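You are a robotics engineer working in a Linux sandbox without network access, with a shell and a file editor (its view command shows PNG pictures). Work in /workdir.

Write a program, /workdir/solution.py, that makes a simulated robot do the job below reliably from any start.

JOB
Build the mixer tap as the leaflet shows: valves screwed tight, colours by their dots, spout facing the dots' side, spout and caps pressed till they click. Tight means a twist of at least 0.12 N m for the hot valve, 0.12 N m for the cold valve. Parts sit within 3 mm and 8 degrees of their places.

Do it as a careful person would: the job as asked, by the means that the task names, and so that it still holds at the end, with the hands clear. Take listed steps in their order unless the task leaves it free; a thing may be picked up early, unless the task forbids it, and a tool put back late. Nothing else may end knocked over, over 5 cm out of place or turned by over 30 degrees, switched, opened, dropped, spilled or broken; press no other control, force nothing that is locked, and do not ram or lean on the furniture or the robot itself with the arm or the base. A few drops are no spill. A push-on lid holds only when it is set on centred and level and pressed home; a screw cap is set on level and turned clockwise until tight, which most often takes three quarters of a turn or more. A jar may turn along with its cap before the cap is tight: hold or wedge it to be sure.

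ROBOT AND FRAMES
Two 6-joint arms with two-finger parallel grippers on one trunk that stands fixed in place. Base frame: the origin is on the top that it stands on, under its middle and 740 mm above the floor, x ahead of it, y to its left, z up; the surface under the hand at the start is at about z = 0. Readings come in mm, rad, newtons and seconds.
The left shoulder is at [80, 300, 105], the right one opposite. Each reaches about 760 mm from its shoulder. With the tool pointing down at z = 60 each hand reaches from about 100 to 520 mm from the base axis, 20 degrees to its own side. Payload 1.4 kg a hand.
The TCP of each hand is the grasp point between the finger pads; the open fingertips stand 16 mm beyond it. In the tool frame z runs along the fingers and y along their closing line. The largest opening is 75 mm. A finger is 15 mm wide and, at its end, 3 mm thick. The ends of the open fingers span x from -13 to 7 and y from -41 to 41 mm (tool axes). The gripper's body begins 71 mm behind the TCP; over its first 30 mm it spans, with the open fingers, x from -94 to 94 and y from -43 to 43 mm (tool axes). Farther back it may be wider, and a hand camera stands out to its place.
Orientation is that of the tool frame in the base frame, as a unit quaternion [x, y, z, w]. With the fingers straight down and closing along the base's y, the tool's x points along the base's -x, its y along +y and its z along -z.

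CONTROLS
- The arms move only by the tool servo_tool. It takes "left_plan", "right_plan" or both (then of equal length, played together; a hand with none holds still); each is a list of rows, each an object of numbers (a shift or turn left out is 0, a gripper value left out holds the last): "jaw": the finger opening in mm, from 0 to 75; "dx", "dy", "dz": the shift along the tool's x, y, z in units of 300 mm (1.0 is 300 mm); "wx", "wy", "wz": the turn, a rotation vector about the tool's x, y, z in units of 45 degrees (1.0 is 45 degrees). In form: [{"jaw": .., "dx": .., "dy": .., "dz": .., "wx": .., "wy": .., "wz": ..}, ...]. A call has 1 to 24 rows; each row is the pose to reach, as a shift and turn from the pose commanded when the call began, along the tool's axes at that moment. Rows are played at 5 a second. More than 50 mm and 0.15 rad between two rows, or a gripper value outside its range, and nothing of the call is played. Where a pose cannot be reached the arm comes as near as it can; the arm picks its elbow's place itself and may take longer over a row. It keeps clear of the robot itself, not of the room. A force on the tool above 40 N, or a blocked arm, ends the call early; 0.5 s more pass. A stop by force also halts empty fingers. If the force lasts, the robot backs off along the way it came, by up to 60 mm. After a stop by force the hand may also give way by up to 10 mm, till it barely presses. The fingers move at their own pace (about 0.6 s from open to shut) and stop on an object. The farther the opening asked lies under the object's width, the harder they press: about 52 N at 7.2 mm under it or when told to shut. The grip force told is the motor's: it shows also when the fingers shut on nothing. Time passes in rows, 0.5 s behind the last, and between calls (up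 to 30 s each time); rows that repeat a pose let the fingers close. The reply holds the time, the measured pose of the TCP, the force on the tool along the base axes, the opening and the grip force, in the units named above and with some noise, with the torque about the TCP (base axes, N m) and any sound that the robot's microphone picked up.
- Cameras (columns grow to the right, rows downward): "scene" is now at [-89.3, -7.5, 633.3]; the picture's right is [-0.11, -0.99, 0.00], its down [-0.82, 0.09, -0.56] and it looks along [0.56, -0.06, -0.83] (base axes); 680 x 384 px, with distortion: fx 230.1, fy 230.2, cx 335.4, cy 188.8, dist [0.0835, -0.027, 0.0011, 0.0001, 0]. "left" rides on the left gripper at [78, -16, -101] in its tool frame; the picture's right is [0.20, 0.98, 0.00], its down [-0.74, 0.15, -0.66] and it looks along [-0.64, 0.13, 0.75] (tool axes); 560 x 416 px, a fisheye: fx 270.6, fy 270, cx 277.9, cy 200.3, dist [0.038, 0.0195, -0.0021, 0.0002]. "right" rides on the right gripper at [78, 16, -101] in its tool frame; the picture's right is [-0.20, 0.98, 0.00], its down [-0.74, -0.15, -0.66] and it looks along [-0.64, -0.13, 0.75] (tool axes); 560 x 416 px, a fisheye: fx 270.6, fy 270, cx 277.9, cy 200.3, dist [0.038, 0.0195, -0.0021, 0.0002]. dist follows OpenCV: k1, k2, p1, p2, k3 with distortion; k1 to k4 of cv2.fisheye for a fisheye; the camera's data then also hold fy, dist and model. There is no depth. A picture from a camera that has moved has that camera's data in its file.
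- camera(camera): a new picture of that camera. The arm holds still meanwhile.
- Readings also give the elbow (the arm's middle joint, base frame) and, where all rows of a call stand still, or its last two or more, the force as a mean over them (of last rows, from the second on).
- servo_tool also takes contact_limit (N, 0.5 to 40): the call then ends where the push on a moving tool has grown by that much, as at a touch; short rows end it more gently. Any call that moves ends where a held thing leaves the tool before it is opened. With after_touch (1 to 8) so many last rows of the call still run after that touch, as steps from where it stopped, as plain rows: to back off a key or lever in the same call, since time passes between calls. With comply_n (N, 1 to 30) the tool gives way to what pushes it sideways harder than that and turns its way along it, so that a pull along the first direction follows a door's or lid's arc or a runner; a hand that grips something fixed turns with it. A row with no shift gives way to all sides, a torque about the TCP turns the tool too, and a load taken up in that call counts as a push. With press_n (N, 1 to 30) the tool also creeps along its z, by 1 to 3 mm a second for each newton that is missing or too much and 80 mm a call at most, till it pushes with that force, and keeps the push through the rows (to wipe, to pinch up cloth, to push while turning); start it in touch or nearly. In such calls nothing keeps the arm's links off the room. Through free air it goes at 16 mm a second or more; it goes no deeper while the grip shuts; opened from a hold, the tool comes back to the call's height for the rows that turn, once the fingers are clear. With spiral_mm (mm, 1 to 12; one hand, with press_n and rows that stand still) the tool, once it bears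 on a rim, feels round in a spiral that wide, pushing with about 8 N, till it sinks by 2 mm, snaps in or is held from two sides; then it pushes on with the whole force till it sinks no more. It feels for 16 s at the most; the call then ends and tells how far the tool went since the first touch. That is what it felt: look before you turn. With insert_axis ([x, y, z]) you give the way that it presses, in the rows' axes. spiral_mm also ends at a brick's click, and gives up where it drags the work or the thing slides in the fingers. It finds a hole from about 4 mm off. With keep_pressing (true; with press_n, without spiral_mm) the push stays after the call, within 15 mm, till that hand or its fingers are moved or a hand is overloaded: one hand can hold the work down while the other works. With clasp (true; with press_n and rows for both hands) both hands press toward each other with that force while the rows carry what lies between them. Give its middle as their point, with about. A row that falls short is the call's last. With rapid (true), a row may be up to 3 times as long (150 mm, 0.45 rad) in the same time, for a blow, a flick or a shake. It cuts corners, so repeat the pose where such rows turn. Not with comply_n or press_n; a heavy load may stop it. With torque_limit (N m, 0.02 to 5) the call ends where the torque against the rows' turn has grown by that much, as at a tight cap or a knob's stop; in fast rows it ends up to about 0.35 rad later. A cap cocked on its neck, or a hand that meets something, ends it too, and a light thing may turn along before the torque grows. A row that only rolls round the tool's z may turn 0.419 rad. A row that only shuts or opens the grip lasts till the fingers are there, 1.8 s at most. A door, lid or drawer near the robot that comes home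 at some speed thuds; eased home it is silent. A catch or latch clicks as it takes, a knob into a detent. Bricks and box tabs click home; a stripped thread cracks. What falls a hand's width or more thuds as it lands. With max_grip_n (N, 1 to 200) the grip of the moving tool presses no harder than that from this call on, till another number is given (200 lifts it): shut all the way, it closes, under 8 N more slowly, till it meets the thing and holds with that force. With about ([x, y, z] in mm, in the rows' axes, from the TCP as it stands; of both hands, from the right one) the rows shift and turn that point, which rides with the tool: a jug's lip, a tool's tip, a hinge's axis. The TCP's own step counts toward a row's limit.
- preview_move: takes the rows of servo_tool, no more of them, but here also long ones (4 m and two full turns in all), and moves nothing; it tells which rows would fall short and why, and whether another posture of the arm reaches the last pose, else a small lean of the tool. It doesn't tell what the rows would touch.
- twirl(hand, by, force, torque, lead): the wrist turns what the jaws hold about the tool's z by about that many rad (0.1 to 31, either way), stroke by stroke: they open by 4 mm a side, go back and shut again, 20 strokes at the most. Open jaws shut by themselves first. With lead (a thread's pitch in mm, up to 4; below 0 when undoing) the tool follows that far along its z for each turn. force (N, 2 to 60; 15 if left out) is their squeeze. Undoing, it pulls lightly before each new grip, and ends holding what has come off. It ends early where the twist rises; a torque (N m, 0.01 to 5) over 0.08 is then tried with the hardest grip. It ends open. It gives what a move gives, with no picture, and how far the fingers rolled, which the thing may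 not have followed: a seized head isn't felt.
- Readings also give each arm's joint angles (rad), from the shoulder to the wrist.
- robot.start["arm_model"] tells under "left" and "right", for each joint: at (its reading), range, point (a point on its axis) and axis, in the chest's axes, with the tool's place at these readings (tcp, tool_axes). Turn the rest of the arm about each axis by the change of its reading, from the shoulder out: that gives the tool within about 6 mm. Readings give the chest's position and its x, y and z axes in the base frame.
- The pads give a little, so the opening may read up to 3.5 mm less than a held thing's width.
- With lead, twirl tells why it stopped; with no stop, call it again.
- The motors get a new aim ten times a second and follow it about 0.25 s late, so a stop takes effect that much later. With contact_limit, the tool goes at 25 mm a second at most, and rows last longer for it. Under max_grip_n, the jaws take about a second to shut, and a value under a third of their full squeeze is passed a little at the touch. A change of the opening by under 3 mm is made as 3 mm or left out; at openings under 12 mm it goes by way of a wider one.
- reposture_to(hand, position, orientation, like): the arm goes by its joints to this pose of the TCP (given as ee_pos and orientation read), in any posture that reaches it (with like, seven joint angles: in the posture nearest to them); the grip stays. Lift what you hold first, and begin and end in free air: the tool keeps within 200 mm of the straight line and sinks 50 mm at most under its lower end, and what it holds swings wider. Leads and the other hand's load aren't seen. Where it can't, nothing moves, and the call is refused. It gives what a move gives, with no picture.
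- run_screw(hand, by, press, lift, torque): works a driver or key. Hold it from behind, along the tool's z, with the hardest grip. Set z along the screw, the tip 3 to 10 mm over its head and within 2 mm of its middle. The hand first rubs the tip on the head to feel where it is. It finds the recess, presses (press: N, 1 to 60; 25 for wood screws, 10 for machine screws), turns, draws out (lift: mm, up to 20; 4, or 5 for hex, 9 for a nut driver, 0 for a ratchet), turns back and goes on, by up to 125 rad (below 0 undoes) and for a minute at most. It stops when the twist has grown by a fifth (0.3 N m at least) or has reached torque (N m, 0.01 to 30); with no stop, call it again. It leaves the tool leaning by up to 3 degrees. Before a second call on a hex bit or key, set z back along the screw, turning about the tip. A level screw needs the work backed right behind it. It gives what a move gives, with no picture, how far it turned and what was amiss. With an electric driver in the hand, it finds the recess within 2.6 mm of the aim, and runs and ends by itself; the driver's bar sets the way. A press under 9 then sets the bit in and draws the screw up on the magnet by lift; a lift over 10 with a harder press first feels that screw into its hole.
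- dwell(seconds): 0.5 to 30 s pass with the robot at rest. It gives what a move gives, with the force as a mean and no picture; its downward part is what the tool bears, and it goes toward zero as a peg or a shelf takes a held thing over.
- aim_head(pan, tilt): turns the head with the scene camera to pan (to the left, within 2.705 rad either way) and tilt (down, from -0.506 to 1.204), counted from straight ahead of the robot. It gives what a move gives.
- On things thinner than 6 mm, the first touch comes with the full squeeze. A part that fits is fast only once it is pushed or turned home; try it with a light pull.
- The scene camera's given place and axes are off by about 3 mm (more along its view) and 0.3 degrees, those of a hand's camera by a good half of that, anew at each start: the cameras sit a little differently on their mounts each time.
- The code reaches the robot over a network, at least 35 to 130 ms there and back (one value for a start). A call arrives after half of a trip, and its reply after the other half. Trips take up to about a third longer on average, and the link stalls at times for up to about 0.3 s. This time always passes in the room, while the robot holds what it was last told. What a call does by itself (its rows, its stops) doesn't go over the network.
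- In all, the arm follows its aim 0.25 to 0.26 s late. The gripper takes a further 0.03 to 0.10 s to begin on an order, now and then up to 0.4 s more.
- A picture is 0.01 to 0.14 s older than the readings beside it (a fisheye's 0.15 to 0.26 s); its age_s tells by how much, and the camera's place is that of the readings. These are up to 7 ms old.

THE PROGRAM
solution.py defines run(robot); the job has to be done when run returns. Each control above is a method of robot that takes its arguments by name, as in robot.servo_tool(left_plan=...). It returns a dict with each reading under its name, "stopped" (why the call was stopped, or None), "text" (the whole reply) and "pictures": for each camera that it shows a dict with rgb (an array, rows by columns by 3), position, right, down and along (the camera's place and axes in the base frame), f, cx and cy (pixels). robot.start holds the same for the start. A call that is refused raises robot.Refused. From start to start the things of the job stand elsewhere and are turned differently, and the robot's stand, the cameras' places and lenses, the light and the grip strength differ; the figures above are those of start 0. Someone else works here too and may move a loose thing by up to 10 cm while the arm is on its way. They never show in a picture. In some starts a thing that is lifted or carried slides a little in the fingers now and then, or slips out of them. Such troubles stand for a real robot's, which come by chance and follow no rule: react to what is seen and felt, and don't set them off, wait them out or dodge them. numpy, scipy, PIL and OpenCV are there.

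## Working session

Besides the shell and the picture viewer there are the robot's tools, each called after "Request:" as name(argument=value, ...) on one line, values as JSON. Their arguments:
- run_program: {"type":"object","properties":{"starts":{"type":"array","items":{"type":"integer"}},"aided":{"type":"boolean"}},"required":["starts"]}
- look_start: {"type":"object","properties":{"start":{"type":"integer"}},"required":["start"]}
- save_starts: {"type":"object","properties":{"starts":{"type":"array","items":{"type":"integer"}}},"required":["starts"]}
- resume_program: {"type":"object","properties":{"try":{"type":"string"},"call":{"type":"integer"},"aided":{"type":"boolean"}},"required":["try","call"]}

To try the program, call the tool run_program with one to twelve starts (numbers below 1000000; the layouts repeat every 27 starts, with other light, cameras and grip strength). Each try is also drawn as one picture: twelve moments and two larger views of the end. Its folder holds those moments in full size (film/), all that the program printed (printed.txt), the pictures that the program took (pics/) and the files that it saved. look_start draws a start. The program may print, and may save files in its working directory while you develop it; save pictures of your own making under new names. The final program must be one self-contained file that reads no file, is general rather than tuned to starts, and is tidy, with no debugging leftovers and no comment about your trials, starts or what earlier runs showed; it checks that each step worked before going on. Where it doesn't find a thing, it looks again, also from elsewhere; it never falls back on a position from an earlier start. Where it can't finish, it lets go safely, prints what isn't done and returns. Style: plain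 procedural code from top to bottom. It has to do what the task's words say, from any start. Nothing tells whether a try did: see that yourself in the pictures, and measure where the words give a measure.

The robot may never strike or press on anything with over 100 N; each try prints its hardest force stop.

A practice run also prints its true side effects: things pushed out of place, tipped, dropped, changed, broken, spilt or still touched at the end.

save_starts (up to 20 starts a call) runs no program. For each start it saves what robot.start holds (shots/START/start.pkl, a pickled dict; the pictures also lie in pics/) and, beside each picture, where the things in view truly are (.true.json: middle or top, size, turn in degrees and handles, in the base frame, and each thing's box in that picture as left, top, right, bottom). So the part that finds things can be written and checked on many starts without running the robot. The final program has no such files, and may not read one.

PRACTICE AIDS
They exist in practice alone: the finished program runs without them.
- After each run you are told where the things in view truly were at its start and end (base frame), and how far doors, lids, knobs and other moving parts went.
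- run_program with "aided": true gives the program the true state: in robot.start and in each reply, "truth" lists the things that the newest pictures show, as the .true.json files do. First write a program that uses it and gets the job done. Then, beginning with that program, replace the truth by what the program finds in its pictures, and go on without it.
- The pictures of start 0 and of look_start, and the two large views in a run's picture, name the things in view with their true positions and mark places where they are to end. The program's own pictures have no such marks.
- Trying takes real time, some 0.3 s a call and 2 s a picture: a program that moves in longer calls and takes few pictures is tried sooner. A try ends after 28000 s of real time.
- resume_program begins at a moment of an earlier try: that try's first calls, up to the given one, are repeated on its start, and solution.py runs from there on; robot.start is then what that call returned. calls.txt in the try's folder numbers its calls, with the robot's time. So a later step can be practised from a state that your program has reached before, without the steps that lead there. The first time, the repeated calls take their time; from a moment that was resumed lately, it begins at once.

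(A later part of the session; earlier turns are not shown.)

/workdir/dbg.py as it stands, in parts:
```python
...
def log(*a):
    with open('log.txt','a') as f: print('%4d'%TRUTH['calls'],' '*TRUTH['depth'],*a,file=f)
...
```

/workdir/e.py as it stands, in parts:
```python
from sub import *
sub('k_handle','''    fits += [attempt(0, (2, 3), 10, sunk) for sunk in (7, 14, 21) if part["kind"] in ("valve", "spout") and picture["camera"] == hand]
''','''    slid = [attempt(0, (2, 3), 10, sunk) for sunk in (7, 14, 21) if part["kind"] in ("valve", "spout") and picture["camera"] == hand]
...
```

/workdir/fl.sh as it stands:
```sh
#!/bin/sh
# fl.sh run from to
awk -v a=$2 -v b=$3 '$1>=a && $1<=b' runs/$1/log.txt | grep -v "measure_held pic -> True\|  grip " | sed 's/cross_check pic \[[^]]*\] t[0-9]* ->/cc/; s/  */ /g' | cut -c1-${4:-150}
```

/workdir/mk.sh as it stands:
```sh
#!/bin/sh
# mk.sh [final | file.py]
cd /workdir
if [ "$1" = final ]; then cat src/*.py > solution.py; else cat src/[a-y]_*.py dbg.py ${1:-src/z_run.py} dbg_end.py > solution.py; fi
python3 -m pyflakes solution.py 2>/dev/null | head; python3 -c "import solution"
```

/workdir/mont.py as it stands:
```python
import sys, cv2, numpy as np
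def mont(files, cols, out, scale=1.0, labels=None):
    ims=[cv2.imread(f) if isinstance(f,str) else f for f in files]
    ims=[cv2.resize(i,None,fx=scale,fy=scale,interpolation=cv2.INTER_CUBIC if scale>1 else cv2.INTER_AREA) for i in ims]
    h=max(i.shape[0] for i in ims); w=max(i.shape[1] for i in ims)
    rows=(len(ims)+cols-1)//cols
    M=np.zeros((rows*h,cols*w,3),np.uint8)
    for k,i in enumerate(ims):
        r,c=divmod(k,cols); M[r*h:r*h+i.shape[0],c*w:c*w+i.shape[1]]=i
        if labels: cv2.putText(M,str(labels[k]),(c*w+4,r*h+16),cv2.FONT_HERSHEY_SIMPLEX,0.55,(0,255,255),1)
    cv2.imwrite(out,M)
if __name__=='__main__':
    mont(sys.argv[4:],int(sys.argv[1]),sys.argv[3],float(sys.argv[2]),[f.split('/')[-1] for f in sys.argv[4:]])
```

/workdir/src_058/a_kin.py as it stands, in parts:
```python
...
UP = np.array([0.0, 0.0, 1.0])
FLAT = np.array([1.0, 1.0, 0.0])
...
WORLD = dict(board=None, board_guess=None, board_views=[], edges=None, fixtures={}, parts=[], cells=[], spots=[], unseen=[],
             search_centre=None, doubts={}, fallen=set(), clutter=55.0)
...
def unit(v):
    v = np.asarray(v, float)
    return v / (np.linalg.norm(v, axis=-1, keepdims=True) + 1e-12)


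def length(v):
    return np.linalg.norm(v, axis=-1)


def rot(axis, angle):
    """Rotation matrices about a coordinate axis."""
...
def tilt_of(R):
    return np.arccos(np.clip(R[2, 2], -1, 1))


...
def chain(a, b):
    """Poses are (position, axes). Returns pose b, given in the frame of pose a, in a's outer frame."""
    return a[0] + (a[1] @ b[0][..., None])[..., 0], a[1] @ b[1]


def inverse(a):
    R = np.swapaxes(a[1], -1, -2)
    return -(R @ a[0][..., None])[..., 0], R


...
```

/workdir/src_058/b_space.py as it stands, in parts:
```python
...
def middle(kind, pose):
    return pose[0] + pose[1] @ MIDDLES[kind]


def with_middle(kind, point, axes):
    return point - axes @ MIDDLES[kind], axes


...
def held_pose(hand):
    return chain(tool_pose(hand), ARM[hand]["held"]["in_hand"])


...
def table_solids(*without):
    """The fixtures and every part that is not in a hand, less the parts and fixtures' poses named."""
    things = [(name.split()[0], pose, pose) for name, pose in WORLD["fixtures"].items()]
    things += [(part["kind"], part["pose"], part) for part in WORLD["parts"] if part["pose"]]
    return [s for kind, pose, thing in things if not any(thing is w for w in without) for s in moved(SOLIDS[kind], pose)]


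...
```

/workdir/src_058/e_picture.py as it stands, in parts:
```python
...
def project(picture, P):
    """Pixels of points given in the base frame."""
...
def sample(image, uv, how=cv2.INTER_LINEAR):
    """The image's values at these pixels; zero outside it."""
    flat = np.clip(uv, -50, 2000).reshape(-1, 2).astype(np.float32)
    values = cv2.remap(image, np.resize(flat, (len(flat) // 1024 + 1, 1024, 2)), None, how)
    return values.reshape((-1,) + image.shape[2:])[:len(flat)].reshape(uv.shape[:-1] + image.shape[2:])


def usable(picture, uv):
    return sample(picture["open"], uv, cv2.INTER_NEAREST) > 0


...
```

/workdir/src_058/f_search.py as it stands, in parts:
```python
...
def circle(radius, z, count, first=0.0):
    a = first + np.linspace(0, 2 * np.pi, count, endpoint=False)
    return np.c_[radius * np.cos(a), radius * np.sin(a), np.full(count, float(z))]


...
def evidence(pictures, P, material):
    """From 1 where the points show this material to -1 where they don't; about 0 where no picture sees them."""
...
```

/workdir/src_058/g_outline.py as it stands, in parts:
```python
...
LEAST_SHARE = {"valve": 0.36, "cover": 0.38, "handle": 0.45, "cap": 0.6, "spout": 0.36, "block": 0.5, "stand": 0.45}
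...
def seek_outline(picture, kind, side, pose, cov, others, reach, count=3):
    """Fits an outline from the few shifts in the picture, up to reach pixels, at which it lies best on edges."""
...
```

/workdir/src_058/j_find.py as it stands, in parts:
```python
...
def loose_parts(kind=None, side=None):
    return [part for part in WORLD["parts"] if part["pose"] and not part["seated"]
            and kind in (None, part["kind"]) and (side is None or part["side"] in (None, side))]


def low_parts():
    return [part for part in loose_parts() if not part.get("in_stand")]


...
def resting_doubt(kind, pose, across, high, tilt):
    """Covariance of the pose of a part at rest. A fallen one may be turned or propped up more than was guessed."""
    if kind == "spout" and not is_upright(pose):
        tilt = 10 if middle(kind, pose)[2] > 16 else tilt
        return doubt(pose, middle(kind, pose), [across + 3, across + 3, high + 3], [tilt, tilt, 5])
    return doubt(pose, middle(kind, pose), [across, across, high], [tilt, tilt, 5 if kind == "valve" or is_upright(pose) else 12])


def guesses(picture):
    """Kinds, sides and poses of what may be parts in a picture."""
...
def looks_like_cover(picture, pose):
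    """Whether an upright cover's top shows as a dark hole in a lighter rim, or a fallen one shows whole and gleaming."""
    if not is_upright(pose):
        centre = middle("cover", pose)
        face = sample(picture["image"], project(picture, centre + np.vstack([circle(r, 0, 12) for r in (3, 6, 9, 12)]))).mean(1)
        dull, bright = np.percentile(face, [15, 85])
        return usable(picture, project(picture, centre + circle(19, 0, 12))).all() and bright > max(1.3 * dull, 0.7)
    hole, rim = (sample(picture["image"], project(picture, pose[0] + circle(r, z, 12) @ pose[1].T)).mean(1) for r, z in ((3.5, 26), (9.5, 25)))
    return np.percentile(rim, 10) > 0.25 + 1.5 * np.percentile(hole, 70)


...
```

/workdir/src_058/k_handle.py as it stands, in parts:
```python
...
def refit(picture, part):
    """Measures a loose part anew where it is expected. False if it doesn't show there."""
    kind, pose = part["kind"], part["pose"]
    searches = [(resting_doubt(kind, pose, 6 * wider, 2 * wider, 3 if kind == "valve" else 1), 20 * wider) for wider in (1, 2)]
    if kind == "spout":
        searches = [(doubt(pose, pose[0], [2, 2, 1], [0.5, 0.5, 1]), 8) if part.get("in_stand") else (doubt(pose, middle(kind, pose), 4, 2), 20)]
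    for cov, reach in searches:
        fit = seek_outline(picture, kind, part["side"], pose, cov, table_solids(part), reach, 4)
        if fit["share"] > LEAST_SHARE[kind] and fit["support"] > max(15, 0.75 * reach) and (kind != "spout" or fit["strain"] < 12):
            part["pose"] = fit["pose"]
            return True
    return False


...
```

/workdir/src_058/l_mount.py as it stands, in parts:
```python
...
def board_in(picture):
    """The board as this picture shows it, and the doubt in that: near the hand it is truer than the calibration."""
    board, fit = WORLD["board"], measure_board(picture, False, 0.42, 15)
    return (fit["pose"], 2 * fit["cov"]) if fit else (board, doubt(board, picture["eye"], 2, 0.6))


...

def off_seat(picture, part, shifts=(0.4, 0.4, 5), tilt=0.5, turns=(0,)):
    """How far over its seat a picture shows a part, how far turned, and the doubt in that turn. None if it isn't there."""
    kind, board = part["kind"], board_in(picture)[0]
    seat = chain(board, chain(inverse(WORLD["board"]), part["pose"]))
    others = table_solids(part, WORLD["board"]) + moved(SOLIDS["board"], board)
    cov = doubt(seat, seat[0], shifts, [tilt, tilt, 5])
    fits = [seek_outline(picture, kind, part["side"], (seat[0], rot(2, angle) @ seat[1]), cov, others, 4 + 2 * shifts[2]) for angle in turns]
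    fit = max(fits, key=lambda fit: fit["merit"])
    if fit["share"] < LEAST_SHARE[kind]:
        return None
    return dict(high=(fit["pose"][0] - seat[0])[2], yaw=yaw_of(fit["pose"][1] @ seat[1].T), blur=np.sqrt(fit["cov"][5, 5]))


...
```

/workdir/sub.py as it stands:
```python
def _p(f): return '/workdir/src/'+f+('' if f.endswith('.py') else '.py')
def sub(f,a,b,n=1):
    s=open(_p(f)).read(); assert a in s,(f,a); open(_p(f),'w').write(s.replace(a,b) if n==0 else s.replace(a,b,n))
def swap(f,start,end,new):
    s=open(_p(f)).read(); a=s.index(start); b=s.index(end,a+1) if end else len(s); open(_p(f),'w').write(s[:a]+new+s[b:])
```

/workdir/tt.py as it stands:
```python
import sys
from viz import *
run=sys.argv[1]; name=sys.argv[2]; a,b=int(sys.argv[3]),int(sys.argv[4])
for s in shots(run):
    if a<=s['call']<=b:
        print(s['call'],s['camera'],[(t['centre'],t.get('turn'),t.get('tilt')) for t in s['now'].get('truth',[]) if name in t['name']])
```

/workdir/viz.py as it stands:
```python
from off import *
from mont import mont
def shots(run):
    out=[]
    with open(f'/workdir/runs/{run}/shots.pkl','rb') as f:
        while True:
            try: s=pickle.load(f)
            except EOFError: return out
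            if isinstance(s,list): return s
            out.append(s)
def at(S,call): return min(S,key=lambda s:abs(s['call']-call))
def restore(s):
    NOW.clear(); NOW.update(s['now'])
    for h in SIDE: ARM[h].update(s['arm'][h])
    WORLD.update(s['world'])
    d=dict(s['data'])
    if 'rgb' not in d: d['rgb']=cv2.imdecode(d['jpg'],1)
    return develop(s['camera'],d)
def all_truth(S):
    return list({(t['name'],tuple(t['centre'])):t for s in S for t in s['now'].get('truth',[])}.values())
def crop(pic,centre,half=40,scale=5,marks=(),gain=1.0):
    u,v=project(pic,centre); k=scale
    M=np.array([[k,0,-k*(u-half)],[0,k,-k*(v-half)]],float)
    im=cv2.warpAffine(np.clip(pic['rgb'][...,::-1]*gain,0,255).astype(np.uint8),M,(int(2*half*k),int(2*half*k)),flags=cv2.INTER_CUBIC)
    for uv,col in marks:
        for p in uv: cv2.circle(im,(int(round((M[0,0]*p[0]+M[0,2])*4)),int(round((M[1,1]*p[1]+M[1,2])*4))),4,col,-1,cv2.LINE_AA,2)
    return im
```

```bash
cd /workdir; python3 summ.py 059 060 061; grep -H "KNOCK" runs/0{59,60,61}_*/log.txt | cut -c10-150; ./fl.sh 060_start78 529 640 160
```

```text
059_start77 calls 661 cpu 111 | 383:co-co o2 R~ o R~ o2 L~ o L~ refit!478 pick_up!478 o R miss@520 miss@541 z-4.6 | 571:ha-co L w z-0.5/-2 | 623:ca-co L w snap F0 z-1.1
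060_start78 calls 711 cpu 31 | 529:co-co o L miss@572 z-1.6 | 607:ha-co L z-0.4/1 | 647:ca-co L w w miss@680 snap F19 z-0.8
061_start84 calls 968 cpu 31 | 816:co-co o4 L z-0.8 | 868:ha-co L z-0.6/-0 | 910:ca-co L w c? w snap F18 z-2.2
start77/log.txt: 623  KNOCK None
start78/log.txt: 647  KNOCK None
start84/log.txt: 910  KNOCK None
 529 parts [' spout [221.5 6.1 7. ] t0', ' handle [335.1 140.9 -0.6] t0', 'cold cap [443.6 451.2 0.1] t0', ' handle [254. 543.4 -0.5] t1', 'hot cap [-65.8 79. 0
 529 mount cover cold
 531 look_at [264.2 27.9 0. ] 240 330 -> pic 
 531 plan_for [ cover [291.9 28.8 -0.1] t0] cold -> [ cover [291.9 28.8 -0.1] t0, plan left w37 j47 s-1.5 tool [288.8 34.1 18.8] lean 30] 
 531 pick_up cover [291.9 28.8 -0.1] t0 plan left w37 j47 s-1.5 tool [288.8 34.1 18.8] lean 30
 534 refit pic cover [291.9 28.8 -0.1] t0 -> True 
 540 lower left [293.8 27.3 21.4] t150 6 [-0.3 0.4 0.9] 8 -> True at [293. 26.6 21.2] F [-0.7 1.1 1.4] w 47.1
 544 measure_held -> True shift [-0.2 -0.1 0.2] turn [ 0. 1. -0.]
 544 pick_up -> True 
 544 put_in_place left cold False
 544 feed left [75. 0. 62.] t0
 548 observe own -> sd 1.5 b0.4 foot [ 74.4 -2.3 120.9] t0.9 y135.0 [ 81.5 -7.1 134. ] y52 t178
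 554 lower left [197.9 199. 130.1] t148 -> True at [198.7 199.1 130. ] F [-1.7 -0.4 7.6] w 36.0
 569 lower left [198.1 199. 79.1] t148 3 -> False at [203.6 201.2 90.1] F [-5.4 1.5 24.5] w 35.3
 572 observe own -> sd 1.4 b0.3 foot [68.1 4.5 76.7] t0.4 y135.7 [78. -2.1 90. ] y59 t178
 572 nudge_up
 575 observe own -> sd 1.1 b0.4 foot [ 73.2 -3.1 120.3] t2.4 y135.2 [ 82.9 -10. 135. ] y58 t176
 578 observe own -> sd 1.0 b0.5 foot [ 75.3 0.5 119. ] t0.5 y135.2 [ 85.7 -7.2 133. ] y58 t179
 583 lower left [194.7 198.8 129.1] t147 -> True at [195.1 199.9 129.1] F [-0.5 -2. 1. ] w 35.3
 601 lower left [194.9 198.7 78.1] t147 3 -> True at [195.1 197. 77. ] F [-2.7 1.3 7.8] w 32.5
 604 observe own -> sd 1.5 b0.3 foot [79.9 -1.3 58.1] t16.7 y135.0 [ 99.1 -17.9 87. ] y47 t66
 604 feed -> True 
 606 put_in_place -> None 
 607 off_seat pic cover [204.6 201.6 62. ] t0 -> [-1.62, -0.000, 5.0] 
 607 mount -> True 
 607 parts [' spout [221.8 5.9 7. ] t0', ' handle [337.9 138.3 -0.9] t0', 'cold cap [443.6 451.2 0.1] t0', ' handle [254. 543.4 -0.5] t1', 'hot cap [-65.8 79. 0
 607 mount handle cold
 607 plan_for [ handle [337.9 138.3 -0.9] t0, handle [254. 543.4 -0.5] t1] cold -> [ handle [254. 543.4 -0.5] t1, plan left w57 j75 s-0.6 tool [254.2 538.4 18.8
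 607 pick_up handle [254. 543.4 -0.5] t1 plan left w57 j75 s-0.6 tool [254.2 538.4 18.8] lean 19
 610 refit pic handle [254. 543.4 -0.5] t1 -> True 
 616 lower left [256.7 538.7 17.9] t161 6 [ 0. -0.3 0.9] 8 -> True at [256.6 538.1 17.6] F [-0.3 -0.4 1. ] w 75.0
 620 measure_held -> True shift [-1.3 -0.1 -0.2] turn [ 0.4 -0.4 -1.1]
 620 pick_up -> True 
 620 put_in_place left cold False
 620 feed left [75. 0. 88.5] t0
 625 observe own -> sd 1.2 b0.3 foot [ 74.6 -1.4 121.7] t0.6 y0.4 [ 76.6 -3.6 131. ] y3 t1
 630 lower left [200.5 205.4 130.2] t161 -> True at [199.5 204.8 130.4] F [ 0.2 1.5 -0.1] w 57.0
```

```bash
cd /workdir; sed -n 1,156p src/e_picture.py | grep -n "def evidence" -A32; sed -n 25,209p src/g_outline.py
```

```text
def outline(P, tangent, outward, kind):
    return np.column_stack([P, np.broadcast_to(tangent, P.shape), np.broadcast_to(outward, P.shape), np.full(len(P), kind)])


def straight(a, b, outward, kind, gap):
    count = max(1, int(length(b - a) / gap + 0.5))
    return outline(a + (np.arange(count)[:, None] + 0.5) / count * (b - a), unit(b - a), outward, kind)


def ring(centre, radius, kind, gap=2.5):
    outward = circle(1, 0, max(10, int(2 * np.pi * radius / gap)))
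    return outline(centre + radius * outward, np.cross(UP, outward), outward, kind)


def border(eye, z, radius, way, kind):
    """Where a colour ends round a cylinder, upward or downward, on the side that faces the eye."""
    rows = ring(z * UP, radius, kind, 1.6)
    rows = rows[(unit(eye - rows[:, :3]) * rows[:, 6:9]).sum(1) > 0.25]
    rows[:, 6:9] = way * UP
    return rows


def box_outline(eye, centre, half, kind):
    rows, axis = [], np.eye(3)
    for i, j, k in ((0, 1, 2), (1, 2, 0), (2, 0, 1)):
        for a, b in ((1, 1), (1, -1), (-1, 1), (-1, -1)):
            if (a * (eye - centre)[i] > half[i]) != (b * (eye - centre)[j] > half[j]):
                middle = centre + a * half[i] * axis[i] + b * half[j] * axis[j]
                rows.append(straight(middle - half[k] * axis[k], middle + half[k] * axis[k], a * axis[i] + b * axis[j], kind, 5))
    return np.vstack(rows)


def lathe(eye, profile, kind, pose=(np.zeros(3), np.eye(3)), gap=1.6):
    """The contour of a round body as seen from the eye."""
    eye = (eye - pose[0]) @ pose[1]
    profile, rows = np.array(profile, float), [np.zeros((0, 10))]
    normals = unit(np.diff(profile, axis=0) * [1, -1])
    for (z, r), (z2, r2), (out, up) in zip(profile, profile[1:], normals):
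        cosine = (r * out - up * (eye[2] - z)) / (out * np.hypot(*eye[:2]) + 1e-9)
        for angle in np.arctan2(eye[1], eye[0]) + np.arccos([cosine] if abs(cosine) < 1 else []) * np.array([[1], [-1]]):
            for way in rot(2, angle)[:, :, 0]:
                rows.append(straight(r * way + z * UP, r2 * way + z2 * UP, out * way + up * UP, kind, gap))
    for (z, r), below, above in zip(profile[1:], normals, normals[1:]):
        edge = ring(z * UP, r, kind, gap)
        faces = [normal[0] * edge[:, 6:9] + normal[1] * UP for normal in (below, above)]
        facing = [((eye - edge[:, :3]) * face).sum(1) > 0 for face in faces]
        edge[:, 6:9] = faces[0] + faces[1]
        rows.append(edge[(facing[0] != facing[1]) & (below[0] * above[1] > below[1] * above[0])])
    rows = np.vstack(rows)
    return np.c_[pose[0] + rows[:, :3] @ pose[1].T, rows[:, 3:6] @ pose[1].T, rows[:, 6:9] @ pose[1].T, rows[:, 9]]


def outline_of(kind, side, eye):
    """What a thing shows of its edges, in its own frame, to an eye given in that frame."""
    if kind == "board":
        rows = [box_outline(eye, 7.5 * UP, [134.5, 54.4, 7.5], WARM)]
        rows += [ring(np.array([x, -40.8, 15]), 9.85, colour) for x, colour in ((-75, RED), (75, BLUE))]
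        rows += [ring(screw, 3.85, PLAIN) for screw in patch([-122.2, 122.2], [-42, 42], 15.5)]
        rows += [ring(np.array([x, 0, SOCKET_TOP]), r, PLAIN, 3.5) for x in SOCKET_X.values() for r in (19.05, 9.7 if x else 10.5)]
    elif kind == "block":
        rows = [box_outline(eye, 13 * UP, [75, 30, 13], WARM)] + [ring(np.array([x, 0, 26]), 10.5, DARK) for x in BLOCK_HOLES]
    elif kind == "stand":
        rows = [box_outline(eye, centre, half, WARM) for centre, half, _, _ in SOLIDS["stand"][:2]]
        rows += [lathe(eye, [(8, 8), (80, 8)], WARM, (SPOUT_ARC[-1] * FLAT, np.eye(3)), 4)]
    elif kind == "valve":
        rows = [lathe(eye, PROFILES[name], WARM) for name in ("foot", "thread", "nut", "stem")]
        rows += [lathe(eye, PROFILES[name], COLOUR[side]) for name in ("seal", "collar")]
        rows += [border(eye, z, r, way, COLOUR[side]) for z, r, way in ((2, 8.9, -1), (5.2, 8.9, 1), (34, 6.5, -1))]
    elif kind == "handle":
        rows = [lathe(eye, PROFILES["spoke"], PLAIN, (8.5 * UP, rot(2, a) @ rot(1, np.pi / 2))) for a in YAWS[::6]]
        rows += [lathe(eye, PROFILES["hub"], PLAIN), ring(17 * UP, 4.2, DARK, 1.6)]
    elif kind == "spout":
        line = np.vstack([SPOUT_LINE[:1], SPOUT_ARC, SPOUT_LINE[-1:] + 14 * UP])
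        rows = [lathe(eye, [(0, 9), (length(b - a), 9)], PLAIN, (a, turn_onto(UP, b - a)), 3) for a, b in zip(line, line[1:])]
        rows += [lathe(eye, PROFILES["spigot"], WARM, gap=1.2), lathe(eye, PROFILES["bulb"], PLAIN)]
        rows += [lathe(eye, PROFILES["outlet"], PLAIN, (SPOUT_ARC[-1] * FLAT, np.eye(3)))]
    elif kind == "cover":
        rows = [lathe(eye, PROFILES["cover"], PLAIN)]
        rows += [ring(26 * UP, 6.8, DARK, 0.8)] if eye[2] > 26 else [ring(0 * UP, 14.2, PLAIN)] if eye[2] < 0 else []
    else:
        rows = [lathe(eye, PROFILES["cap"], COLOUR[side], gap=1.2)]
    return np.vstack(rows)


def edge_response(picture, uv, normal, kind, width=0.6):
    """The strength of the step across each outline point, where it is of the kind expected."""
    inner, outer = (sample(picture["image"], uv + sign * width * normal, cv2.INTER_CUBIC) for sign in (-1, 1))
    step = length(inner - outer)
    a, b = uv - (width + 1.4) * normal, uv + (width + 1.4) * normal
    warm, red = (sample(picture[name], a) - sample(picture[name], b) for name in ("warm", "red"))
    gate = np.select([kind == WARM, kind == RED, kind == BLUE, kind == DARK],
                     [warm / 0.08, red / 0.1, -warm / 0.1, (outer - inner).sum(-1) / (step + 1e-6)], 1.0)
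    return step * np.clip(gate, 0, 1) * usable(picture, a) * usable(picture, b)


def visible_outline(picture, kind, side, pose, others):
    """Points, pixels, outward normals in the picture and kinds of those outline points that the camera can see."""
    rows = outline_of(kind, side, (picture["eye"] - pose[0]) @ pose[1])
    P = pose[0] + rows[:, :3] @ pose[1].T
    uv = project(picture, P)
    along, outward = (project(picture, P + 0.05 * rows[:, i:i + 3] @ pose[1].T) - uv for i in (3, 6))
    normal = unit(along[:, ::-1] * [-1, 1])
    normal *= np.where((normal * outward).sum(1) < 0, -1, 1)[:, None]
    seen = usable(picture, uv + 2 * normal) & usable(picture, uv - 2 * normal) & (length(along) > 0.01)
    core = [(c, np.maximum(half - 0.5, 0), R, max(r - 1.6, 0)) for c, half, R, r in moved(SOLIDS[kind], pose)]
    seen[seen] = ~hidden(picture["eye"], P[seen], core + others + picture["solids"])
    return P[seen], uv[seen], normal[seen], rows[seen, 9]


def nudged(pose, change):
    return pose[0] + change[:3], turn(change[3:]) @ pose[1]


def carried(cov, arm):
    """A covariance of shifts and turns about one point, told about a point this far from it."""
    spread = np.block([[np.eye(3), -np.cross(np.eye(3), arm)], [np.zeros((3, 3)), np.eye(3)]])
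    return spread @ cov @ spread.T


def doubt(pose, pivot, shifts, turns, axes=np.eye(3)):
    """Covariance of a pose that may be shifted along, and turned about, axes through a pivot. Turns in degrees."""
    spread = np.kron(np.eye(2), axes) * np.r_[np.broadcast_to(shifts, 3), np.radians(np.broadcast_to(turns, 3))]
    return carried(spread @ spread.T, pose[0] - pivot)


def fit_outline(picture, kind, side, pose, cov, others, change=np.zeros(6), reaches=(6, 4, 2.5, 1.5, 1.5)):
    """Moves a pose, as far as its covariance allows, till the thing's outline lies on the picture's edges."""
    prior = np.linalg.inv(cov)
    for reach in reaches:
        now = nudged(pose, change)
        P, uv, normal, kinds = visible_outline(picture, kind, side, now, others)
        if len(P) < 8:
            return dict(pose=pose, support=0, share=0, strain=0, merit=-99)
        steps, i = np.arange(-reach - 0.5, reach + 0.6, 0.25), np.arange(len(P))
        response = edge_response(picture, uv[:, None] + steps[:, None] * normal[:, None], normal[:, None], kinds[:, None])
        inner = response[:, 1:-1]
        peaks = inner * ((inner >= response[:, :-2]) & (inner > response[:, 2:]))
        j = (np.sqrt(peaks) * np.exp(-0.5 * (steps[1:-1] / reach) ** 2)).argmax(1)
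        a, b, c = response[i, j], response[i, j + 1], response[i, j + 2]
        offset = steps[j + 1] + 0.125 * np.clip((a - c) / np.minimum(a - 2 * b + c, -1e-9), -1, 1)
        weight = ramp(peaks[i, j], 0.04, 0.19)
        slope = np.stack([((project(picture, P + 0.05 * e) - uv) * normal).sum(1) / 0.05 for e in np.eye(3)], 1)
        J = np.c_[slope, np.cross(P - now[0], slope)]
        step, scale = np.zeros(6), max(0.5, reach / 3.5)
        for _ in range(6):
            w = 0.25 * weight / (1 + ((offset - J @ step) / scale) ** 2) ** 1.5 / scale ** 2
            info = J.T @ (J * w[:, None])
            step = np.linalg.solve(info + prior, J.T @ (w * offset) - prior @ change)
        change = np.r_[change[:3] + step[:3], turn_vector(turn(step[3:]) @ turn(change[3:]))]
    support, strain = (weight * np.exp(-0.5 * ((offset - J @ step) / 0.7) ** 2)).sum(), change @ prior @ change
    return dict(pose=nudged(pose, change), change=change, info=info, cov=np.linalg.inv(info + prior), support=support,
                share=support / len(P), strain=strain, merit=support - 0.35 * len(P) - strain / 2)


def seek_outline(picture, kind, side, pose, cov, others, reach, count=3):
    """Fits an outline from the few shifts in the picture, up to reach pixels, at which it lies best on edges."""
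    P, uv, normal, kinds = visible_outline(picture, kind, side, pose, others)
    if len(P) < 8:
        return fit_outline(picture, kind, side, pose, cov, others)
    P, uv, normal, kinds = (values[::len(P) // 130 + 1] for values in (P, uv, normal, kinds))
    shifts = np.stack(np.meshgrid(*[np.arange(-reach, reach + 0.1, 2.0)] * 2), -1)
    response = np.minimum(edge_response(picture, uv + shifts[:, :, None], normal, kinds, 1.5), 0.5)
    score = (response @ np.where(kinds == PLAIN, 0.4, 1)).astype(np.float32)
    peaks = score >= cv2.dilate(score, np.ones((5, 5)))
    slope = np.stack([(project(picture, P + 0.05 * e) - uv) / 0.05 for e in np.eye(3)], -1)
    J = np.concatenate([slope, np.cross((P - pose[0])[:, None], slope)], -1).mean(0)
    gain = cov @ J.T @ np.linalg.inv(J @ cov @ J.T + np.eye(2))
    fits = [fit_outline(picture, kind, side, pose, cov, others, gain @ shift)
            for shift in shifts[peaks][np.argsort(-score[peaks])[:count]]]
    return max(fits, key=lambda fit: fit["merit"])


def refine(picture, kind, side, pose, cov, blur, others, reach):
    """A pose and its covariance, bettered by a picture whose own errors have the covariance blur. None if it doesn't show."""
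    way = pose[0] - picture["eye"]
    blur = blur + doubt(pose, pose[0], length(way) / SHARPNESS, 0.3, turn_onto(UP, way))
    fit = seek_outline(picture, kind, side, pose, cov + blur, others, reach)
    if fit["share"] < LEAST_SHARE[kind] or fit["support"] < 8 or fit["strain"] > 16:
        return None
    gain = cov @ np.linalg.inv(cov + blur)
    return dict(fit, pose=nudged(pose, gain @ fit["change"]), cov=cov - gain @ (cov + blur - fit["cov"]) @ gain.T)
```

```bash
cd /workdir; cat > v3.py <<'E'
from viz import *
ims=[]
for run,call,c in (('060_start78',531,(292,29,13)),('060_start78',534,(292,29,13)),('060_start78',544,None),('060_start78',548,None),('060_start78',607,(204.6,201.6,75)),('059_start77',571,(250,235,75)),('061_start84',868,(202,131,75))):
    s=at(shots(run),call); pic=restore(s); c=np.array(c,float) if c else middle('cover',held_pose(s['camera']))
    im=crop(pic,c,50,2.2); cv2.putText(im,'%s %d'%(run[9:],s['call']),(2,12),0,0.45,(0,255,255),1); ims.append(im)
    if call<540:
        for name,pose in (('up',(c*FLAT,np.eye(3))),('down',with_middle('cover',c,rot(1,np.pi)))):
            f=seek_outline(pic,'cover',None,pose,resting_doubt('cover',pose,4,1,1),table_solids(*low_parts()),12,2); print(call,name,f['share'],f['support'],f['merit'],looks_like_cover(pic,f['pose']))
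        print([(g[0],round(57.3*tilt_of(g[2][1])),g[2][0].round()) for g in guesses(pic) if g[0]=='cover' and abs(g[2][1][2,2])>.5],WORLD['fallen'])
cv2.imwrite('v1.png',np.hstack(ims))
E
python3 v3.py
```

```text
531 up 0.5903417909550394 73.20238207842488 29.79495092073069 True
531 down 0.675362164552613 71.58838944257698 34.1273286761155 False
[('cover', 0, array([291.,  30.,   0.])), ('cover', 0, array([329., 117.,   0.])), ('cover', 0, array([276.,  10.,   0.])), ('cover', 180, array([290.,  29.,  26.]))] {'cover', 'valve'}
534 up 0.45683848631394064 64.87106505657957 11.237366372726571 False
534 down 0.6955925148387903 90.42702692904274 43.73912512937921 True
[('cover', 0, array([310., 125.,   0.])), ('cover', 0, array([265.,  30.,   0.])), ('cover', 0, array([258.,  50.,   0.])), ('cover', 0, array([295., 148.,   0.])), ('cover', 180, array([328., 132.,  26.])), ('cover', 180, array([338., 150.,  26.])), ('cover', 180, array([312., 146.,  26.])), ('cover', 180, array([258.,  36.,  26.])), ('cover', 180, array([332., 136.,  26.])), ('cover', 180, array([314., 120.,  26.])), ('cover', 180, array([324., 160.,  26.])), ('cover', 180, array([312., 142.,  26.]))] {'cover', 'valve'}
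```

View /workdir/v1.png

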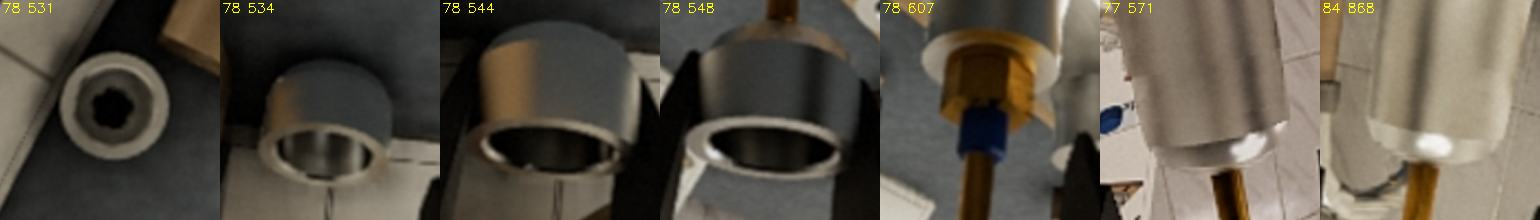

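```bash
cd /workdir; sed -n 1,123p src/f_search.py | sed -n 1,60p; grep -n "def develop" -A42 src/e_picture.py | cut -d- -f2-
```

```text
# ------------------------------------------------------------------ coarse search by material

def patch(xs, ys, z):
    return np.stack(np.meshgrid(xs, ys, float(z)), -1).reshape(-1, 3)


def circle(radius, z, count, first=0.0):
    a = first + np.linspace(0, 2 * np.pi, count, endpoint=False)
    return np.c_[radius * np.cos(a), radius * np.sin(a), np.full(count, float(z))]


def frame(half_x, half_y, count):
    return np.vstack([patch(np.linspace(-half_x, half_x, count), [-half_y, half_y], 0),
                      patch([-half_x, half_x], [-half_y / 2, half_y / 2], 0)])


def on_leaflet(xs, heights):
    return np.vstack([patch(xs, [-96.5 + 0.505 * z], z) for z in heights])


# Groups of (material, weight, points) about a thing's middle. A lying valve points its stem along x.
PATTERNS = {
    "board": [("wood", 0.4, np.vstack([patch([-128, -105, -45, -15, 15, 45, 105, 128], [-46], 15),
                                       patch(np.linspace(-128, 128, 6), [47], 15), patch([-126, 126], [-20, 20], 15)])),
              ("table", 0.3, frame(146, 66, 7)), ("red", 0.15, circle(3, 15, 3) + [-75, -41, 0]),
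              ("blue", 0.15, circle(3, 15, 3) + [75, -41, 0])],
    "leaflet": [("paper", 0.5, on_leaflet(np.linspace(-202, 202, 11), [6])), ("paper", 0.15, on_leaflet([-204, 204], [50, 110, 170])),
                ("table", 0.25, patch(np.linspace(-200, 200, 9), [-104], 0)), ("table", 0.1, on_leaflet([-219, 219], [6, 30]))],
    "block": [("wood", 0.65, np.vstack([patch([-68, -40, -13, 13, 40, 68], [-23, 23], 26), patch([-66, 0, 66], [0], 26)])),
              ("table", 0.35, frame(89, 44, 5))],
    "stand": [("wood", 0.3, patch([-28, 0, 28], [-24, 24], 26)), ("wood", 0.2, patch([-14, 14], [-55, -75, -101], 7)),
              ("wood", 0.1, np.array([[0, -90, 26], [0, -90, 50]])), ("table", -0.15, SPOUT_LINE[1:-1:2].round() + 7 * UP),
              ("table", 0.25, np.vstack([patch([-49, 49], [-15, 15], 0), patch([-32, 32], [-65, -100], 0), patch([0], [44, -120], 0)]))],
    "cover": [("dark", 0.45, circle(3.5, 26, 5)), ("dark", -0.25, circle(11, 24, 8)), ("table", -0.15, circle(11, 24, 8)),
              ("table", 0.15, circle(29, 10, 12))],
    "handle": [("metal", 0.6, np.vstack([circle(r, 10, 4) for r in (8, 15, 21, 25)])),
               ("table", 0.3, np.vstack([circle(r, 10, 4, np.pi / 4) for r in (23, 29)])), ("table", 0.1, circle(38, 10, 8))],
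}
for side, colour in (("hot", "red"), ("cold", "blue")):
    PATTERNS[side + " cap"] = [(colour, 0.65, circle(4, 10, 5)), ("table", 0.35, circle(19, 6, 8))]
    PATTERNS[side + " valve"] = [
        ("brass", 0.35, np.vstack([patch([-26, -20], [-5, 0, 5], 14), patch([-13, -6], [-8, 0, 8], 13)])),
        (colour, 0.25, patch([4, 8], [-2, 2], 11)), (colour, 0.05, patch([-31], [-3, 3], 16)), ("brass", 0.1, patch([17, 24, 31], [0], 8)),
        ("brass", -0.25, np.vstack([patch([-27, -8], [-19, 19], 12), patch([8, 24], [-13, 13], 9), patch([-45], [0], 12)]))]
PATTERNS["lying cover"] = [("metal", 0.7, np.vstack([circle(5, 22, 5), circle(11, 20, 8)])), ("metal", -0.3, circle(30, 18, 12))]
PATTERNS["open cover"] = [("paper", 0.6, circle(16.2, 26, 16)), ("paper", -0.4, circle(22.5, 26, 16))]
for name, way in (("left spout", -1), ("right spout", 1)):
    PATTERNS[name] = [(material, weight, chain(on_side("spout", 0, 0, way), (points, np.eye(3)))[0] * FLAT + 14 * UP) for material, weight, points in (
        ("paper", 0.5, np.vstack([SPOUT_ARC[::2], [(0, 0, z) for z in range(25, 100, 14)], SPOUT_LINE[-1] + 8 * UP])),
        ("brass", 0.25, np.array([(0, y, z) for y in (-5, 5) for z in (4, 13)])),
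        ("paper", -0.25, np.array([(0, y, z) for y in (22, -22, -68, -112) for z in (50, 80, 110)] + [(0, -45, 130), (0, -45, 174)])))]
SEARCH_TURNS = {"board": (360, 4), "handle": (90, 10), "hot valve": (360, 10), "cold valve": (360, 10),
                "left spout": (360, 6), "right spout": (360, 6)}


def cover_solids(picture, solids, grown=3.0):
    """The picture without the areas where these solids show."""
    picture = dict(picture, open=picture["open"].copy())
    for centre, half, R, radius in solids:
        corners = np.vstack([patch([-half[0], half[0]], [-half[1], half[1]], z) for z in (-half[2], half[2])])
113:def develop(camera, data):
    """A picture with the table's colour turned to (1, 1, 1), and the robot masked out or listed as solids in the way."""
    given = np.array(data["position"], float), turn(turn_vector(np.array([data["right"], data["down"], data["along"]]).T))
    picture = dict(data, camera=camera, eye=given[0], axes=given[1], solids=[])
    rgb = data["rgb"].astype(np.float32)
    picture["open"] = np.zeros(rgb.shape[:2], np.uint8)
    picture["open"][2:-2, 2:-2] = 1
    if camera in SIDE:
        rows, columns = np.indices(rgb.shape[:2])
        picture["open"][np.hypot(columns - data["cx"], rows - data["cy"]) > 292] = 0
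        picture["q"] = joints(camera)
        if ARM[camera]["held"]:
            picture["solids"] = moved(hand_solids(camera), tool_pose(camera))
        else:
            cover_tool(picture, camera, chain(given, inverse(ARM[camera]["mount"])), 1.5, 21)
        place_camera(picture)
    for hand in set(SIDE) - {camera}:
        if camera in SIDE and not is_parked(hand):
            picture["solids"] += arm_solids(hand, joints(hand))
            continue
        tool, arm = arm_balls(hand, joints(hand))
        links = np.c_[np.vstack([arm_foot(hand) + 30 * UP, arm]), np.r_[45, ARM_RADII]]
        for i in range(len(links) - 1):
            cover_up(picture, links[i:i + 2])
        cover_tool(picture, hand, tool, 10, 99)
    image = cv2.GaussianBlur(rgb / table_colour(picture, rgb), (0, 0), 0.7)
    total = image.sum(2) + 0.35
    warm, red = (image[..., 0] - image[..., 2]) / total, (image[..., 0] - image[..., 1]) / total
    picture.update(image=image, warm=warm, red=red)
    picture["stuff"] = stuff_maps(picture, image.mean(2), warm, red)
    return picture


def photograph(camera):
    return develop(camera, call("camera", camera=camera)["pictures"][camera])


def note_mounts(start):
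    for hand in SIDE:
        data = start["pictures"][hand]
        axes = turn(turn_vector(np.array([data["right"], data["down"], data["along"]]).T))
        ARM[hand]["mount"] = np.array([77.7, -16.1 * SIDE[hand], -101.0]), read_pose(hand)[1].T @ axes
```

```bash
cd /workdir; cat > nut.py <<'E'
from viz import *
def nut(pic,foot):
    way=unit((pic['eye']-foot)*FLAT)
    P=foot+np.vstack([12*(rot(2,np.radians([-45,-22,0,22,45]))@way)+z*UP for z in (4,8,12)])
    return evidence([pic],P,'brass').mean(),np.median(sample(pic['warm'],project(pic,P))),57.3*np.arcsin(unit(pic['eye']-foot)[2])
out={'valve':[],'cover':[]}
for run in sys.argv[1:]:
    S=shots(run)
    for l in open(f'runs/{run}/log.txt'):
        w=l.split()
        if len(w)>4 and w[1]=='off_seat' and ('cover' in w[3:5] or 'valve' in w[3:5]) and 'None' not in l:
            kind='cover' if 'cover' in l else 'valve'; s=at(S,int(w[0])); pic=restore(s)
            p=np.array(l.split('[')[1].split(']')[0].split(),float)*FLAT+62*UP
            b=board_in(pic)[0]; p=chain(b,chain(inverse(WORLD['board']),(p,np.eye(3))))[0]
            out[kind].append((*np.round(nut(pic,p),2),run[2:],s['call']))
for k in out: print(k,len(out[k])); print(*[' '.join(map(str,x)) for x in sorted(out[k],reverse=k=='cover')[:8]],sep='\n')
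E
python3 nut.py $(ls runs | grep "^0\(54\|58\|59\|60\|61\)_start")
```

```text
valve 36
0.43 0.34 64.77 8_start88 242
0.49 0.35 64.02 4_start61 315
0.52 0.21 63.74 4_start74 313
0.52 0.36 63.62 4_start61 217
0.53 0.35 64.35 8_start88 322
0.54 0.23 63.58 4_start63 155
0.63 0.35 63.59 4_start63 257
0.67 0.37 64.17 4_start76 365
cover 39
1.0 0.36 29.51 0_start78 607
-0.96 0.07 52.28 4_start63 371
-0.98 0.07 44.55 4_start73 406
-0.99 0.08 46.5 4_start72 431
-0.99 0.07 43.31 8_start86 499
-0.99 0.06 47.02 8_start88 369
-0.99 0.06 42.35 4_start68 352
-0.99 0.06 42.06 4_start63 300
```

```bash
cd /workdir; grep -n "def evidence" -A12 src/*.py | cut -d- -f3-; cat > e1.py <<'E'
from sub import *
sub('l_mount','''def off_seat(''','''def nut_shows(picture, foot):
    """Whether the brass of a valve's nut shows where a cover with its foot here would hide it."""
    facing = 12 * rot(2, np.radians([-45, -22, 0, 22, 45])) @ unit((picture["eye"] - foot) * FLAT)
    return evidence([picture], foot + np.vstack([facing + z * UP for z in (4, 8, 12)]), "brass").mean() > 0.1


def off_seat(''')
sub('l_mount','''    if fit["share"] < LEAST_SHARE[kind]:
        return None
    return dict(high''','''    if fit["share"] < LEAST_SHARE[kind] or kind == "cover" and fit["pose"][0][2] < seat[0][2] + 5 and nut_shows(picture, seat[0]):
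        return None
    return dict(high''')
sub('j_find',''' + circle(19, 0, 12))).all() and bright > max(1.3 * dull, 0.7)''',''' + circle(19, 0, 12))).all()
        return whole and (pose[1][2, 2] < -0.7 or bright > max(1.3 * dull, 0.7))''')
sub('j_find','''        return usable(picture, project(picture, centre + circle(19''','''        whole = usable(picture, project(picture, centre + circle(19''')
sub('k_handle','''    """Measures a loose part anew where it is expected. False if it doesn't show there."""
    kind, pose = part["kind"], part["pose"]
''','''    """Measures a loose part anew where it is expected. False if it doesn't show there.

    From straight above a cover looks much the same either way up, so after a fall both ways are tried."""
    kind, pose = part["kind"], part["pose"]
    either_way = kind == "cover" and kind in WORLD["fallen"] and abs(pose[1][2, 2]) > 0.7
    starts = [pose] + [with_middle(kind, middle(kind, pose), pose[1] @ rot(1, np.pi))] * int(either_way)
''')
sub('k_handle','''        fit = seek_outline(picture, kind, part["side"], pose, cov, table_solids(part), reach, 4)
''','''        fits = [seek_outline(picture, kind, part["side"], start, cov, table_solids(part), reach, 4) for start in starts]
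        fit = max(fits, key=lambda fit: fit["merit"] + 5 * (fit is fits[0]))
''')
E
python3 e1.py; ./mk.sh; cat > t12.py <<'E'
from viz import *
for run in sys.argv[1:]:
    S=shots(run); out=[]
    for l in open(f'runs/{run}/log.txt'):
        w=l.split()
        if len(w)>4 and w[1]=='refit' and w[3]=='cover':
            s=at(S,int(w[0])); pic=restore(s); c=np.array(l.split('[')[1].split(']')[0].split(),float)
            p=min(loose_parts('cover'),key=lambda p:length(p['pose'][0]-c)); pose=p['pose']
            if abs(pose[1][2,2])<0.7: continue
            T=[t['tilt'] for t in s['now']['truth'] if 'cover' in t['name'] and length(np.array(t['centre'])-middle('cover',pose))<20]
            m=[seek_outline(pic,'cover',None,with_middle('cover',middle('cover',pose),R),resting_doubt('cover',pose,6,2,1),table_solids(p),20,4)['merit'] for R in (np.eye(3),rot(1,np.pi))]
            out.append('%s:%s el%d %.0f/%.0f'%(w[0],T,57.3*np.arcsin(unit(pic['eye']-middle('cover',pose))[2]),*m))
    print(run,*out,sep='  ')
E
python3 t12.py $(ls runs | grep "^0\(54\|57\|58\|59\|60\|61\)_start")
```

```text
src/f_search.py:66:def evidence(pictures, P, material):
    """From 1 where the points show this material to -1 where they don't; about 0 where no picture sees them."""
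    total, seen = 0, 0
    for picture in pictures:
        uv = project(picture, P)
        known = usable(picture, uv)
        total, seen = total + known * (2 * sample(picture["stuff"][material], uv) - 1), seen + known
    return np.where(seen > 0, total / np.maximum(seen, 1), 0 if material == "table" else -0.3).astype(np.float32)


def on_table(P, margin):
    if WORLD["edges"] is None:
        return np.ones(P.shape[:-1], bool)
054_start57  379:[0] el41 20/-10  429:[] el76 -50/-44  432:[0] el76 41/15
054_start59  337:[0] el42 30/-14  387:[0] el42 23/-1
054_start61  317:[0] el42 35/-10  363:[0] el42 39/-3
054_start63  259:[0] el42 46/-9  305:[0] el42 32/-16  325:[0] el51 52/10
054_start68  305:[0] el42 54/-1  354:[0] el25 26/-9
054_start69  288:[0] el42 49/1  331:[0] el42 38/-1
054_start71  296:[0] el41 47/2  344:[0] el42 29/-5
054_start72  383:[0] el42 15/-13  436:[0] el42 17/-15
054_start73  358:[0] el42 23/-13  411:[0] el32 40/2
054_start74  316:[0] el42 38/-10  364:[0] el42 55/14
054_start75  344:[0] el43 56/1  396:[0] el41 38/-9
054_start76  367:[0] el42 42/-2  413:[0] el33 28/-9
057_start77  319:[0] el41 29/-6  340:[0] el41 31/-7
057_start78  467:[0] el42 20/-13  488:[] el42 36/-5  536:[] el18 10/52  651:[] el61 1/36  672:[] el24 11/46
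057_start79  347:[0] el42 54/16  366:[0] el42 60/12  1067:[] el41 -30/-24
057_start80  468:[0] el41 42/1  486:[0] el41 -1/-10  488:[0] el63 24/16  510:[0] el41 9/-16  564:[0] el42 31/-8
057_start81  302:[0] el42 34/-6  317:[0] el43 31/-9  331:[0] el43 23/-8  348:[0] el43 40/-1  395:[0] el42 28/-12
057_start82  383:[0] el43 23/-2  400:[0] el43 37/-1  452:[0] el42 26/-0
057_start83  419:[0] el42 13/-15  434:[0] el41 23/-11  448:[0] el42 21/-13  502:[0] el42 41/-7
057_start84  757:[0] el42 33/-4  773:[0] el75 58/16
058_start85  386:[0] el42 30/-5  430:[0] el42 29/-7
058_start86  454:[0] el41 29/-16  504:[0] el43 15/-10
058_start87  400:[0] el42 26/-9  453:[0] el42 37/-3
058_start88  325:[0] el43 49/3  371:[0] el43 43/-4
058_start89  293:[0] el43 31/-4  397:[0] el29 32/-15  440:[0] el50 43/5  464:[0] el32 31/-2
058_start90  280:[0] el41 33/-5  327:[0] el41 34/-0
059_start77  396:[180] el74 9/60  426:[] el75 7/55
060_start78  534:[] el32 16/43
061_start84
```

```bash
cd /workdir; grep "plan_for\|inspect\|refit\|pick_up ->\|observe" runs/059_start77/log.txt | head -50 | cut -c1-200 | sed 's/  */ /g'; python3 tt.py 059_start77 "valve cover" 383 575 | head -20
```

```text
 383 inspect cover [-120. 311.4 18.3] t90
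 387 inspect -> None 
 391 plan_for [ cover [285.5 28.8 26.5] t180] cold -> [ cover [285.5 28.8 26.5] t180, plan right w37 j53 s-0.9 tool [278.1 30.8 31.1] lean 41 spot [221.2 79.8 18.5]] 
 396 refit pic cover [285.5 28.8 26.5] t180 -> True 
 406 pick_up -> True 
 416 inspect cover [221.2 79.8 18.5] t88
 421 inspect -> None 
 421 plan_for [ cover [203.7 120.4 27.6] t180] cold -> [ cover [203.7 120.4 27.6] t180, plan right w37 j53 s-1.1 tool [196.3 118.4 32.1] lean 41 spot [128.3 134.1 18.5]] 
 426 refit pic cover [203.7 120.4 27.6] t180 -> True 
 436 pick_up -> True 
 446 inspect cover [128.3 134.1 18.5] t88
 453 inspect -> None 
 453 plan_for [ cover [132.7 138.5 18.2] t89] cold -> [ cover [132.7 138.5 18.2] t89, plan left w37 j53 s-0.7 tool [126.3 143. 29.1] lean 19 spot [180.9 91.4 18.3]] 
 455 refit pic cover [132.7 138.5 18.2] t89 -> True 
 466 pick_up -> True 
 474 inspect cover [180.9 91.4 18.3] t90
 476 inspect -> None 
 476 plan_for [ cover [158.9 92.4 18.2] t90] cold -> [ cover [158.9 92.4 18.2] t90, plan left w37 j53 s-0.7 tool [163.8 92.6 29.7] lean 0 spot [107.5 47.1 18.3]] 
 478 refit pic cover [158.9 92.4 18.2] t90 -> False 
 478 pick_up -> False 
 478 inspect cover [180.9 89.6 18.9] t90
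 480 inspect -> None 
 480 plan_for [ cover [180.1 89.4 17.9] t88] cold -> [ cover [180.1 89.4 17.9] t88, plan right w37 j53 s-0.4 tool [166.5 89.6 29.1] lean 18] 
 485 refit pic cover [180.1 89.4 17.9] t88 -> True 
 494 pick_up -> True 
 499 observe own -> sd 1.6 b1.2 foot [ 76.7 -2.8 120. ] t1.9 y135.5 [ 77.1 -4. 134. ] y-95 t2
 503 observe own -> sd 1.3 b1.3 foot [ 75.2 -0.2 118.4] t0.3 y134.8 [ 75.1 -1. 132. ] y-96 t1
 520 observe own -> sd 1.2 b0.9 foot [74. 0.6 91.8] t1.4 y134.6 [ 75.1 0. 106. ] y-93 t1
 523 observe own -> sd 1.0 b1.2 foot [ 75.4 -0.7 120.4] t0.5 y134.9 [ 76.1 -2. 134. ] y-92 t0
 541 observe own -> sd 1.2 b0.8 foot [77.7 -0.3 87. ] t0.2 y135.4 [ 78.1 -2. 101. ] y-91 t1
 544 observe own -> sd 1.0 b1.4 foot [ 78.5 -1.2 119.9] t0.6 y135.6 [ 79.1 -2. 134. ] y-91 t1
 547 observe own -> sd 1.0 b1.2 foot [ 75.6 0.1 119.8] t0.3 y135.0 [ 76.1 0. 134. ] y-92 t1
 568 observe own -> sd 1.2 b0.6 foot [74.5 0.5 75.4] t0.2 y134.6 [75.1 -1. 90. ] y-92 t1
 571 plan_for [ handle [356.3 -22.6 -0.5] t0, handle [-36.8 483.9 -0.3] t0] cold -> [ handle [-36.8 483.9 -0.3] t0, plan left w57 j75 s-0.2 tool [-40.9 480.7 19. ] lean 19] 
 576 refit pic handle [-36.8 483.9 -0.3] t0 -> True 
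 587 pick_up -> True 
 592 observe own -> sd 1.2 b0.3 foot [ 74.5 -2.8 123.7] t1.1 y89.4 [ 77.1 -7. 134. ] y-5 t1
 595 observe oth -> sd 0.7 b2.0 foot [ 74.6 -3.7 124.6] t1.0 y89.3 [ 77.1 -7. 134. ] y-5 t1
 597 observe own -> sd 0.7 b0.3 foot [ 75.2 -0.2 119.1] t0.6 y90.2 [ 78.1 -3. 129. ] y-4 t1
 598 observe oth -> sd 0.5 b1.9 foot [ 75.2 -0.4 119.3] t0.6 y90.2 [ 78.1 -3. 129. ] y-4 t1
 617 observe own -> sd 1.0 b0.2 foot [75. -0.5 89.8] t1.6 y90.1 [77.1 -3. 99. ] y-4 t0
 618 observe oth -> sd 0.6 b2.0 foot [75. -0.8 90. ] t1.4 y90.1 [77.1 -3. 99. ] y-4 t0
 623 plan_for [cold cap [212.8 595.2 0.3] t0] cold -> [cold cap [212.8 595.2 0.3] t0, plan left w19 j37 s-0.4 tool [207.7 595.2 19.6] lean 19] 
 625 refit pic cold cap [212.8 595.2 0.3] t0 -> True 
 635 pick_up -> True 
 639 observe own -> sd 1.7 b0.4 foot [ 73.9 2.3 123.2] t0.5 y60.4 [ 76.1 -1. 130. ] y-27 t1
 642 observe oth -> sd 0.7 b1.4 foot [ 73.5 1. 124.3] t0.7 y60.4 [ 76.1 -1. 130. ] y-27 t1
387 left [([250.0, 385.0, 75.0], None, 0), ([282.0, 28.0, 13.0], None, 180)]
391 left [([250.0, 385.0, 75.0], None, 0), ([282.0, 28.0, 13.0], None, 180)]
396 right [([250.0, 385.0, 75.0], None, 0), ([282.0, 28.0, 13.0], None, 180)]
406 right [([250.0, 385.0, 75.0], None, 0), ([282.0, 27.0, 30.0], None, 179)]
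410 right [([250.0, 385.0, 75.0], None, 0), ([217.0, 92.0, 51.0], None, 88)]
421 left []
426 right []
436 right [([250.0, 385.0, 75.0], None, 0), ([202.0, 119.0, 30.0], None, 179)]
440 right [([250.0, 385.0, 75.0], None, 0), ([119.0, 138.0, 49.0], None, 88)]
451 left [([250.0, 385.0, 75.0], None, 0), ([121.0, 145.0, 18.0], None, 90)]
453 left [([250.0, 385.0, 75.0], None, 0), ([121.0, 145.0, 18.0], None, 90)]
455 left [([250.0, 385.0, 75.0], None, 0), ([121.0, 145.0, 18.0], None, 90)]
466 left [([250.0, 385.0, 75.0], None, 0), ([120.0, 145.0, 35.0], None, 90)]
469 left [([250.0, 385.0, 75.0], None, 0), ([165.0, 94.0, 48.0], None, 92)]
476 left [([250.0, 385.0, 75.0], None, 0), ([167.0, 92.0, 18.0], None, 90)]
478 left [([250.0, 385.0, 75.0], None, 0), ([167.0, 92.0, 18.0], None, 90)]
480 left [([250.0, 385.0, 75.0], None, 0), ([167.0, 92.0, 18.0], None, 90)]
485 right [([250.0, 385.0, 75.0], None, 0), ([167.0, 92.0, 18.0], None, 90)]
494 right [([250.0, 385.0, 75.0], None, 0), ([167.0, 86.0, 34.0], None, 90)]
498 right [([250.0, 385.0, 75.0], None, 0), ([249.0, 235.0, 134.0], None, 2)]
```

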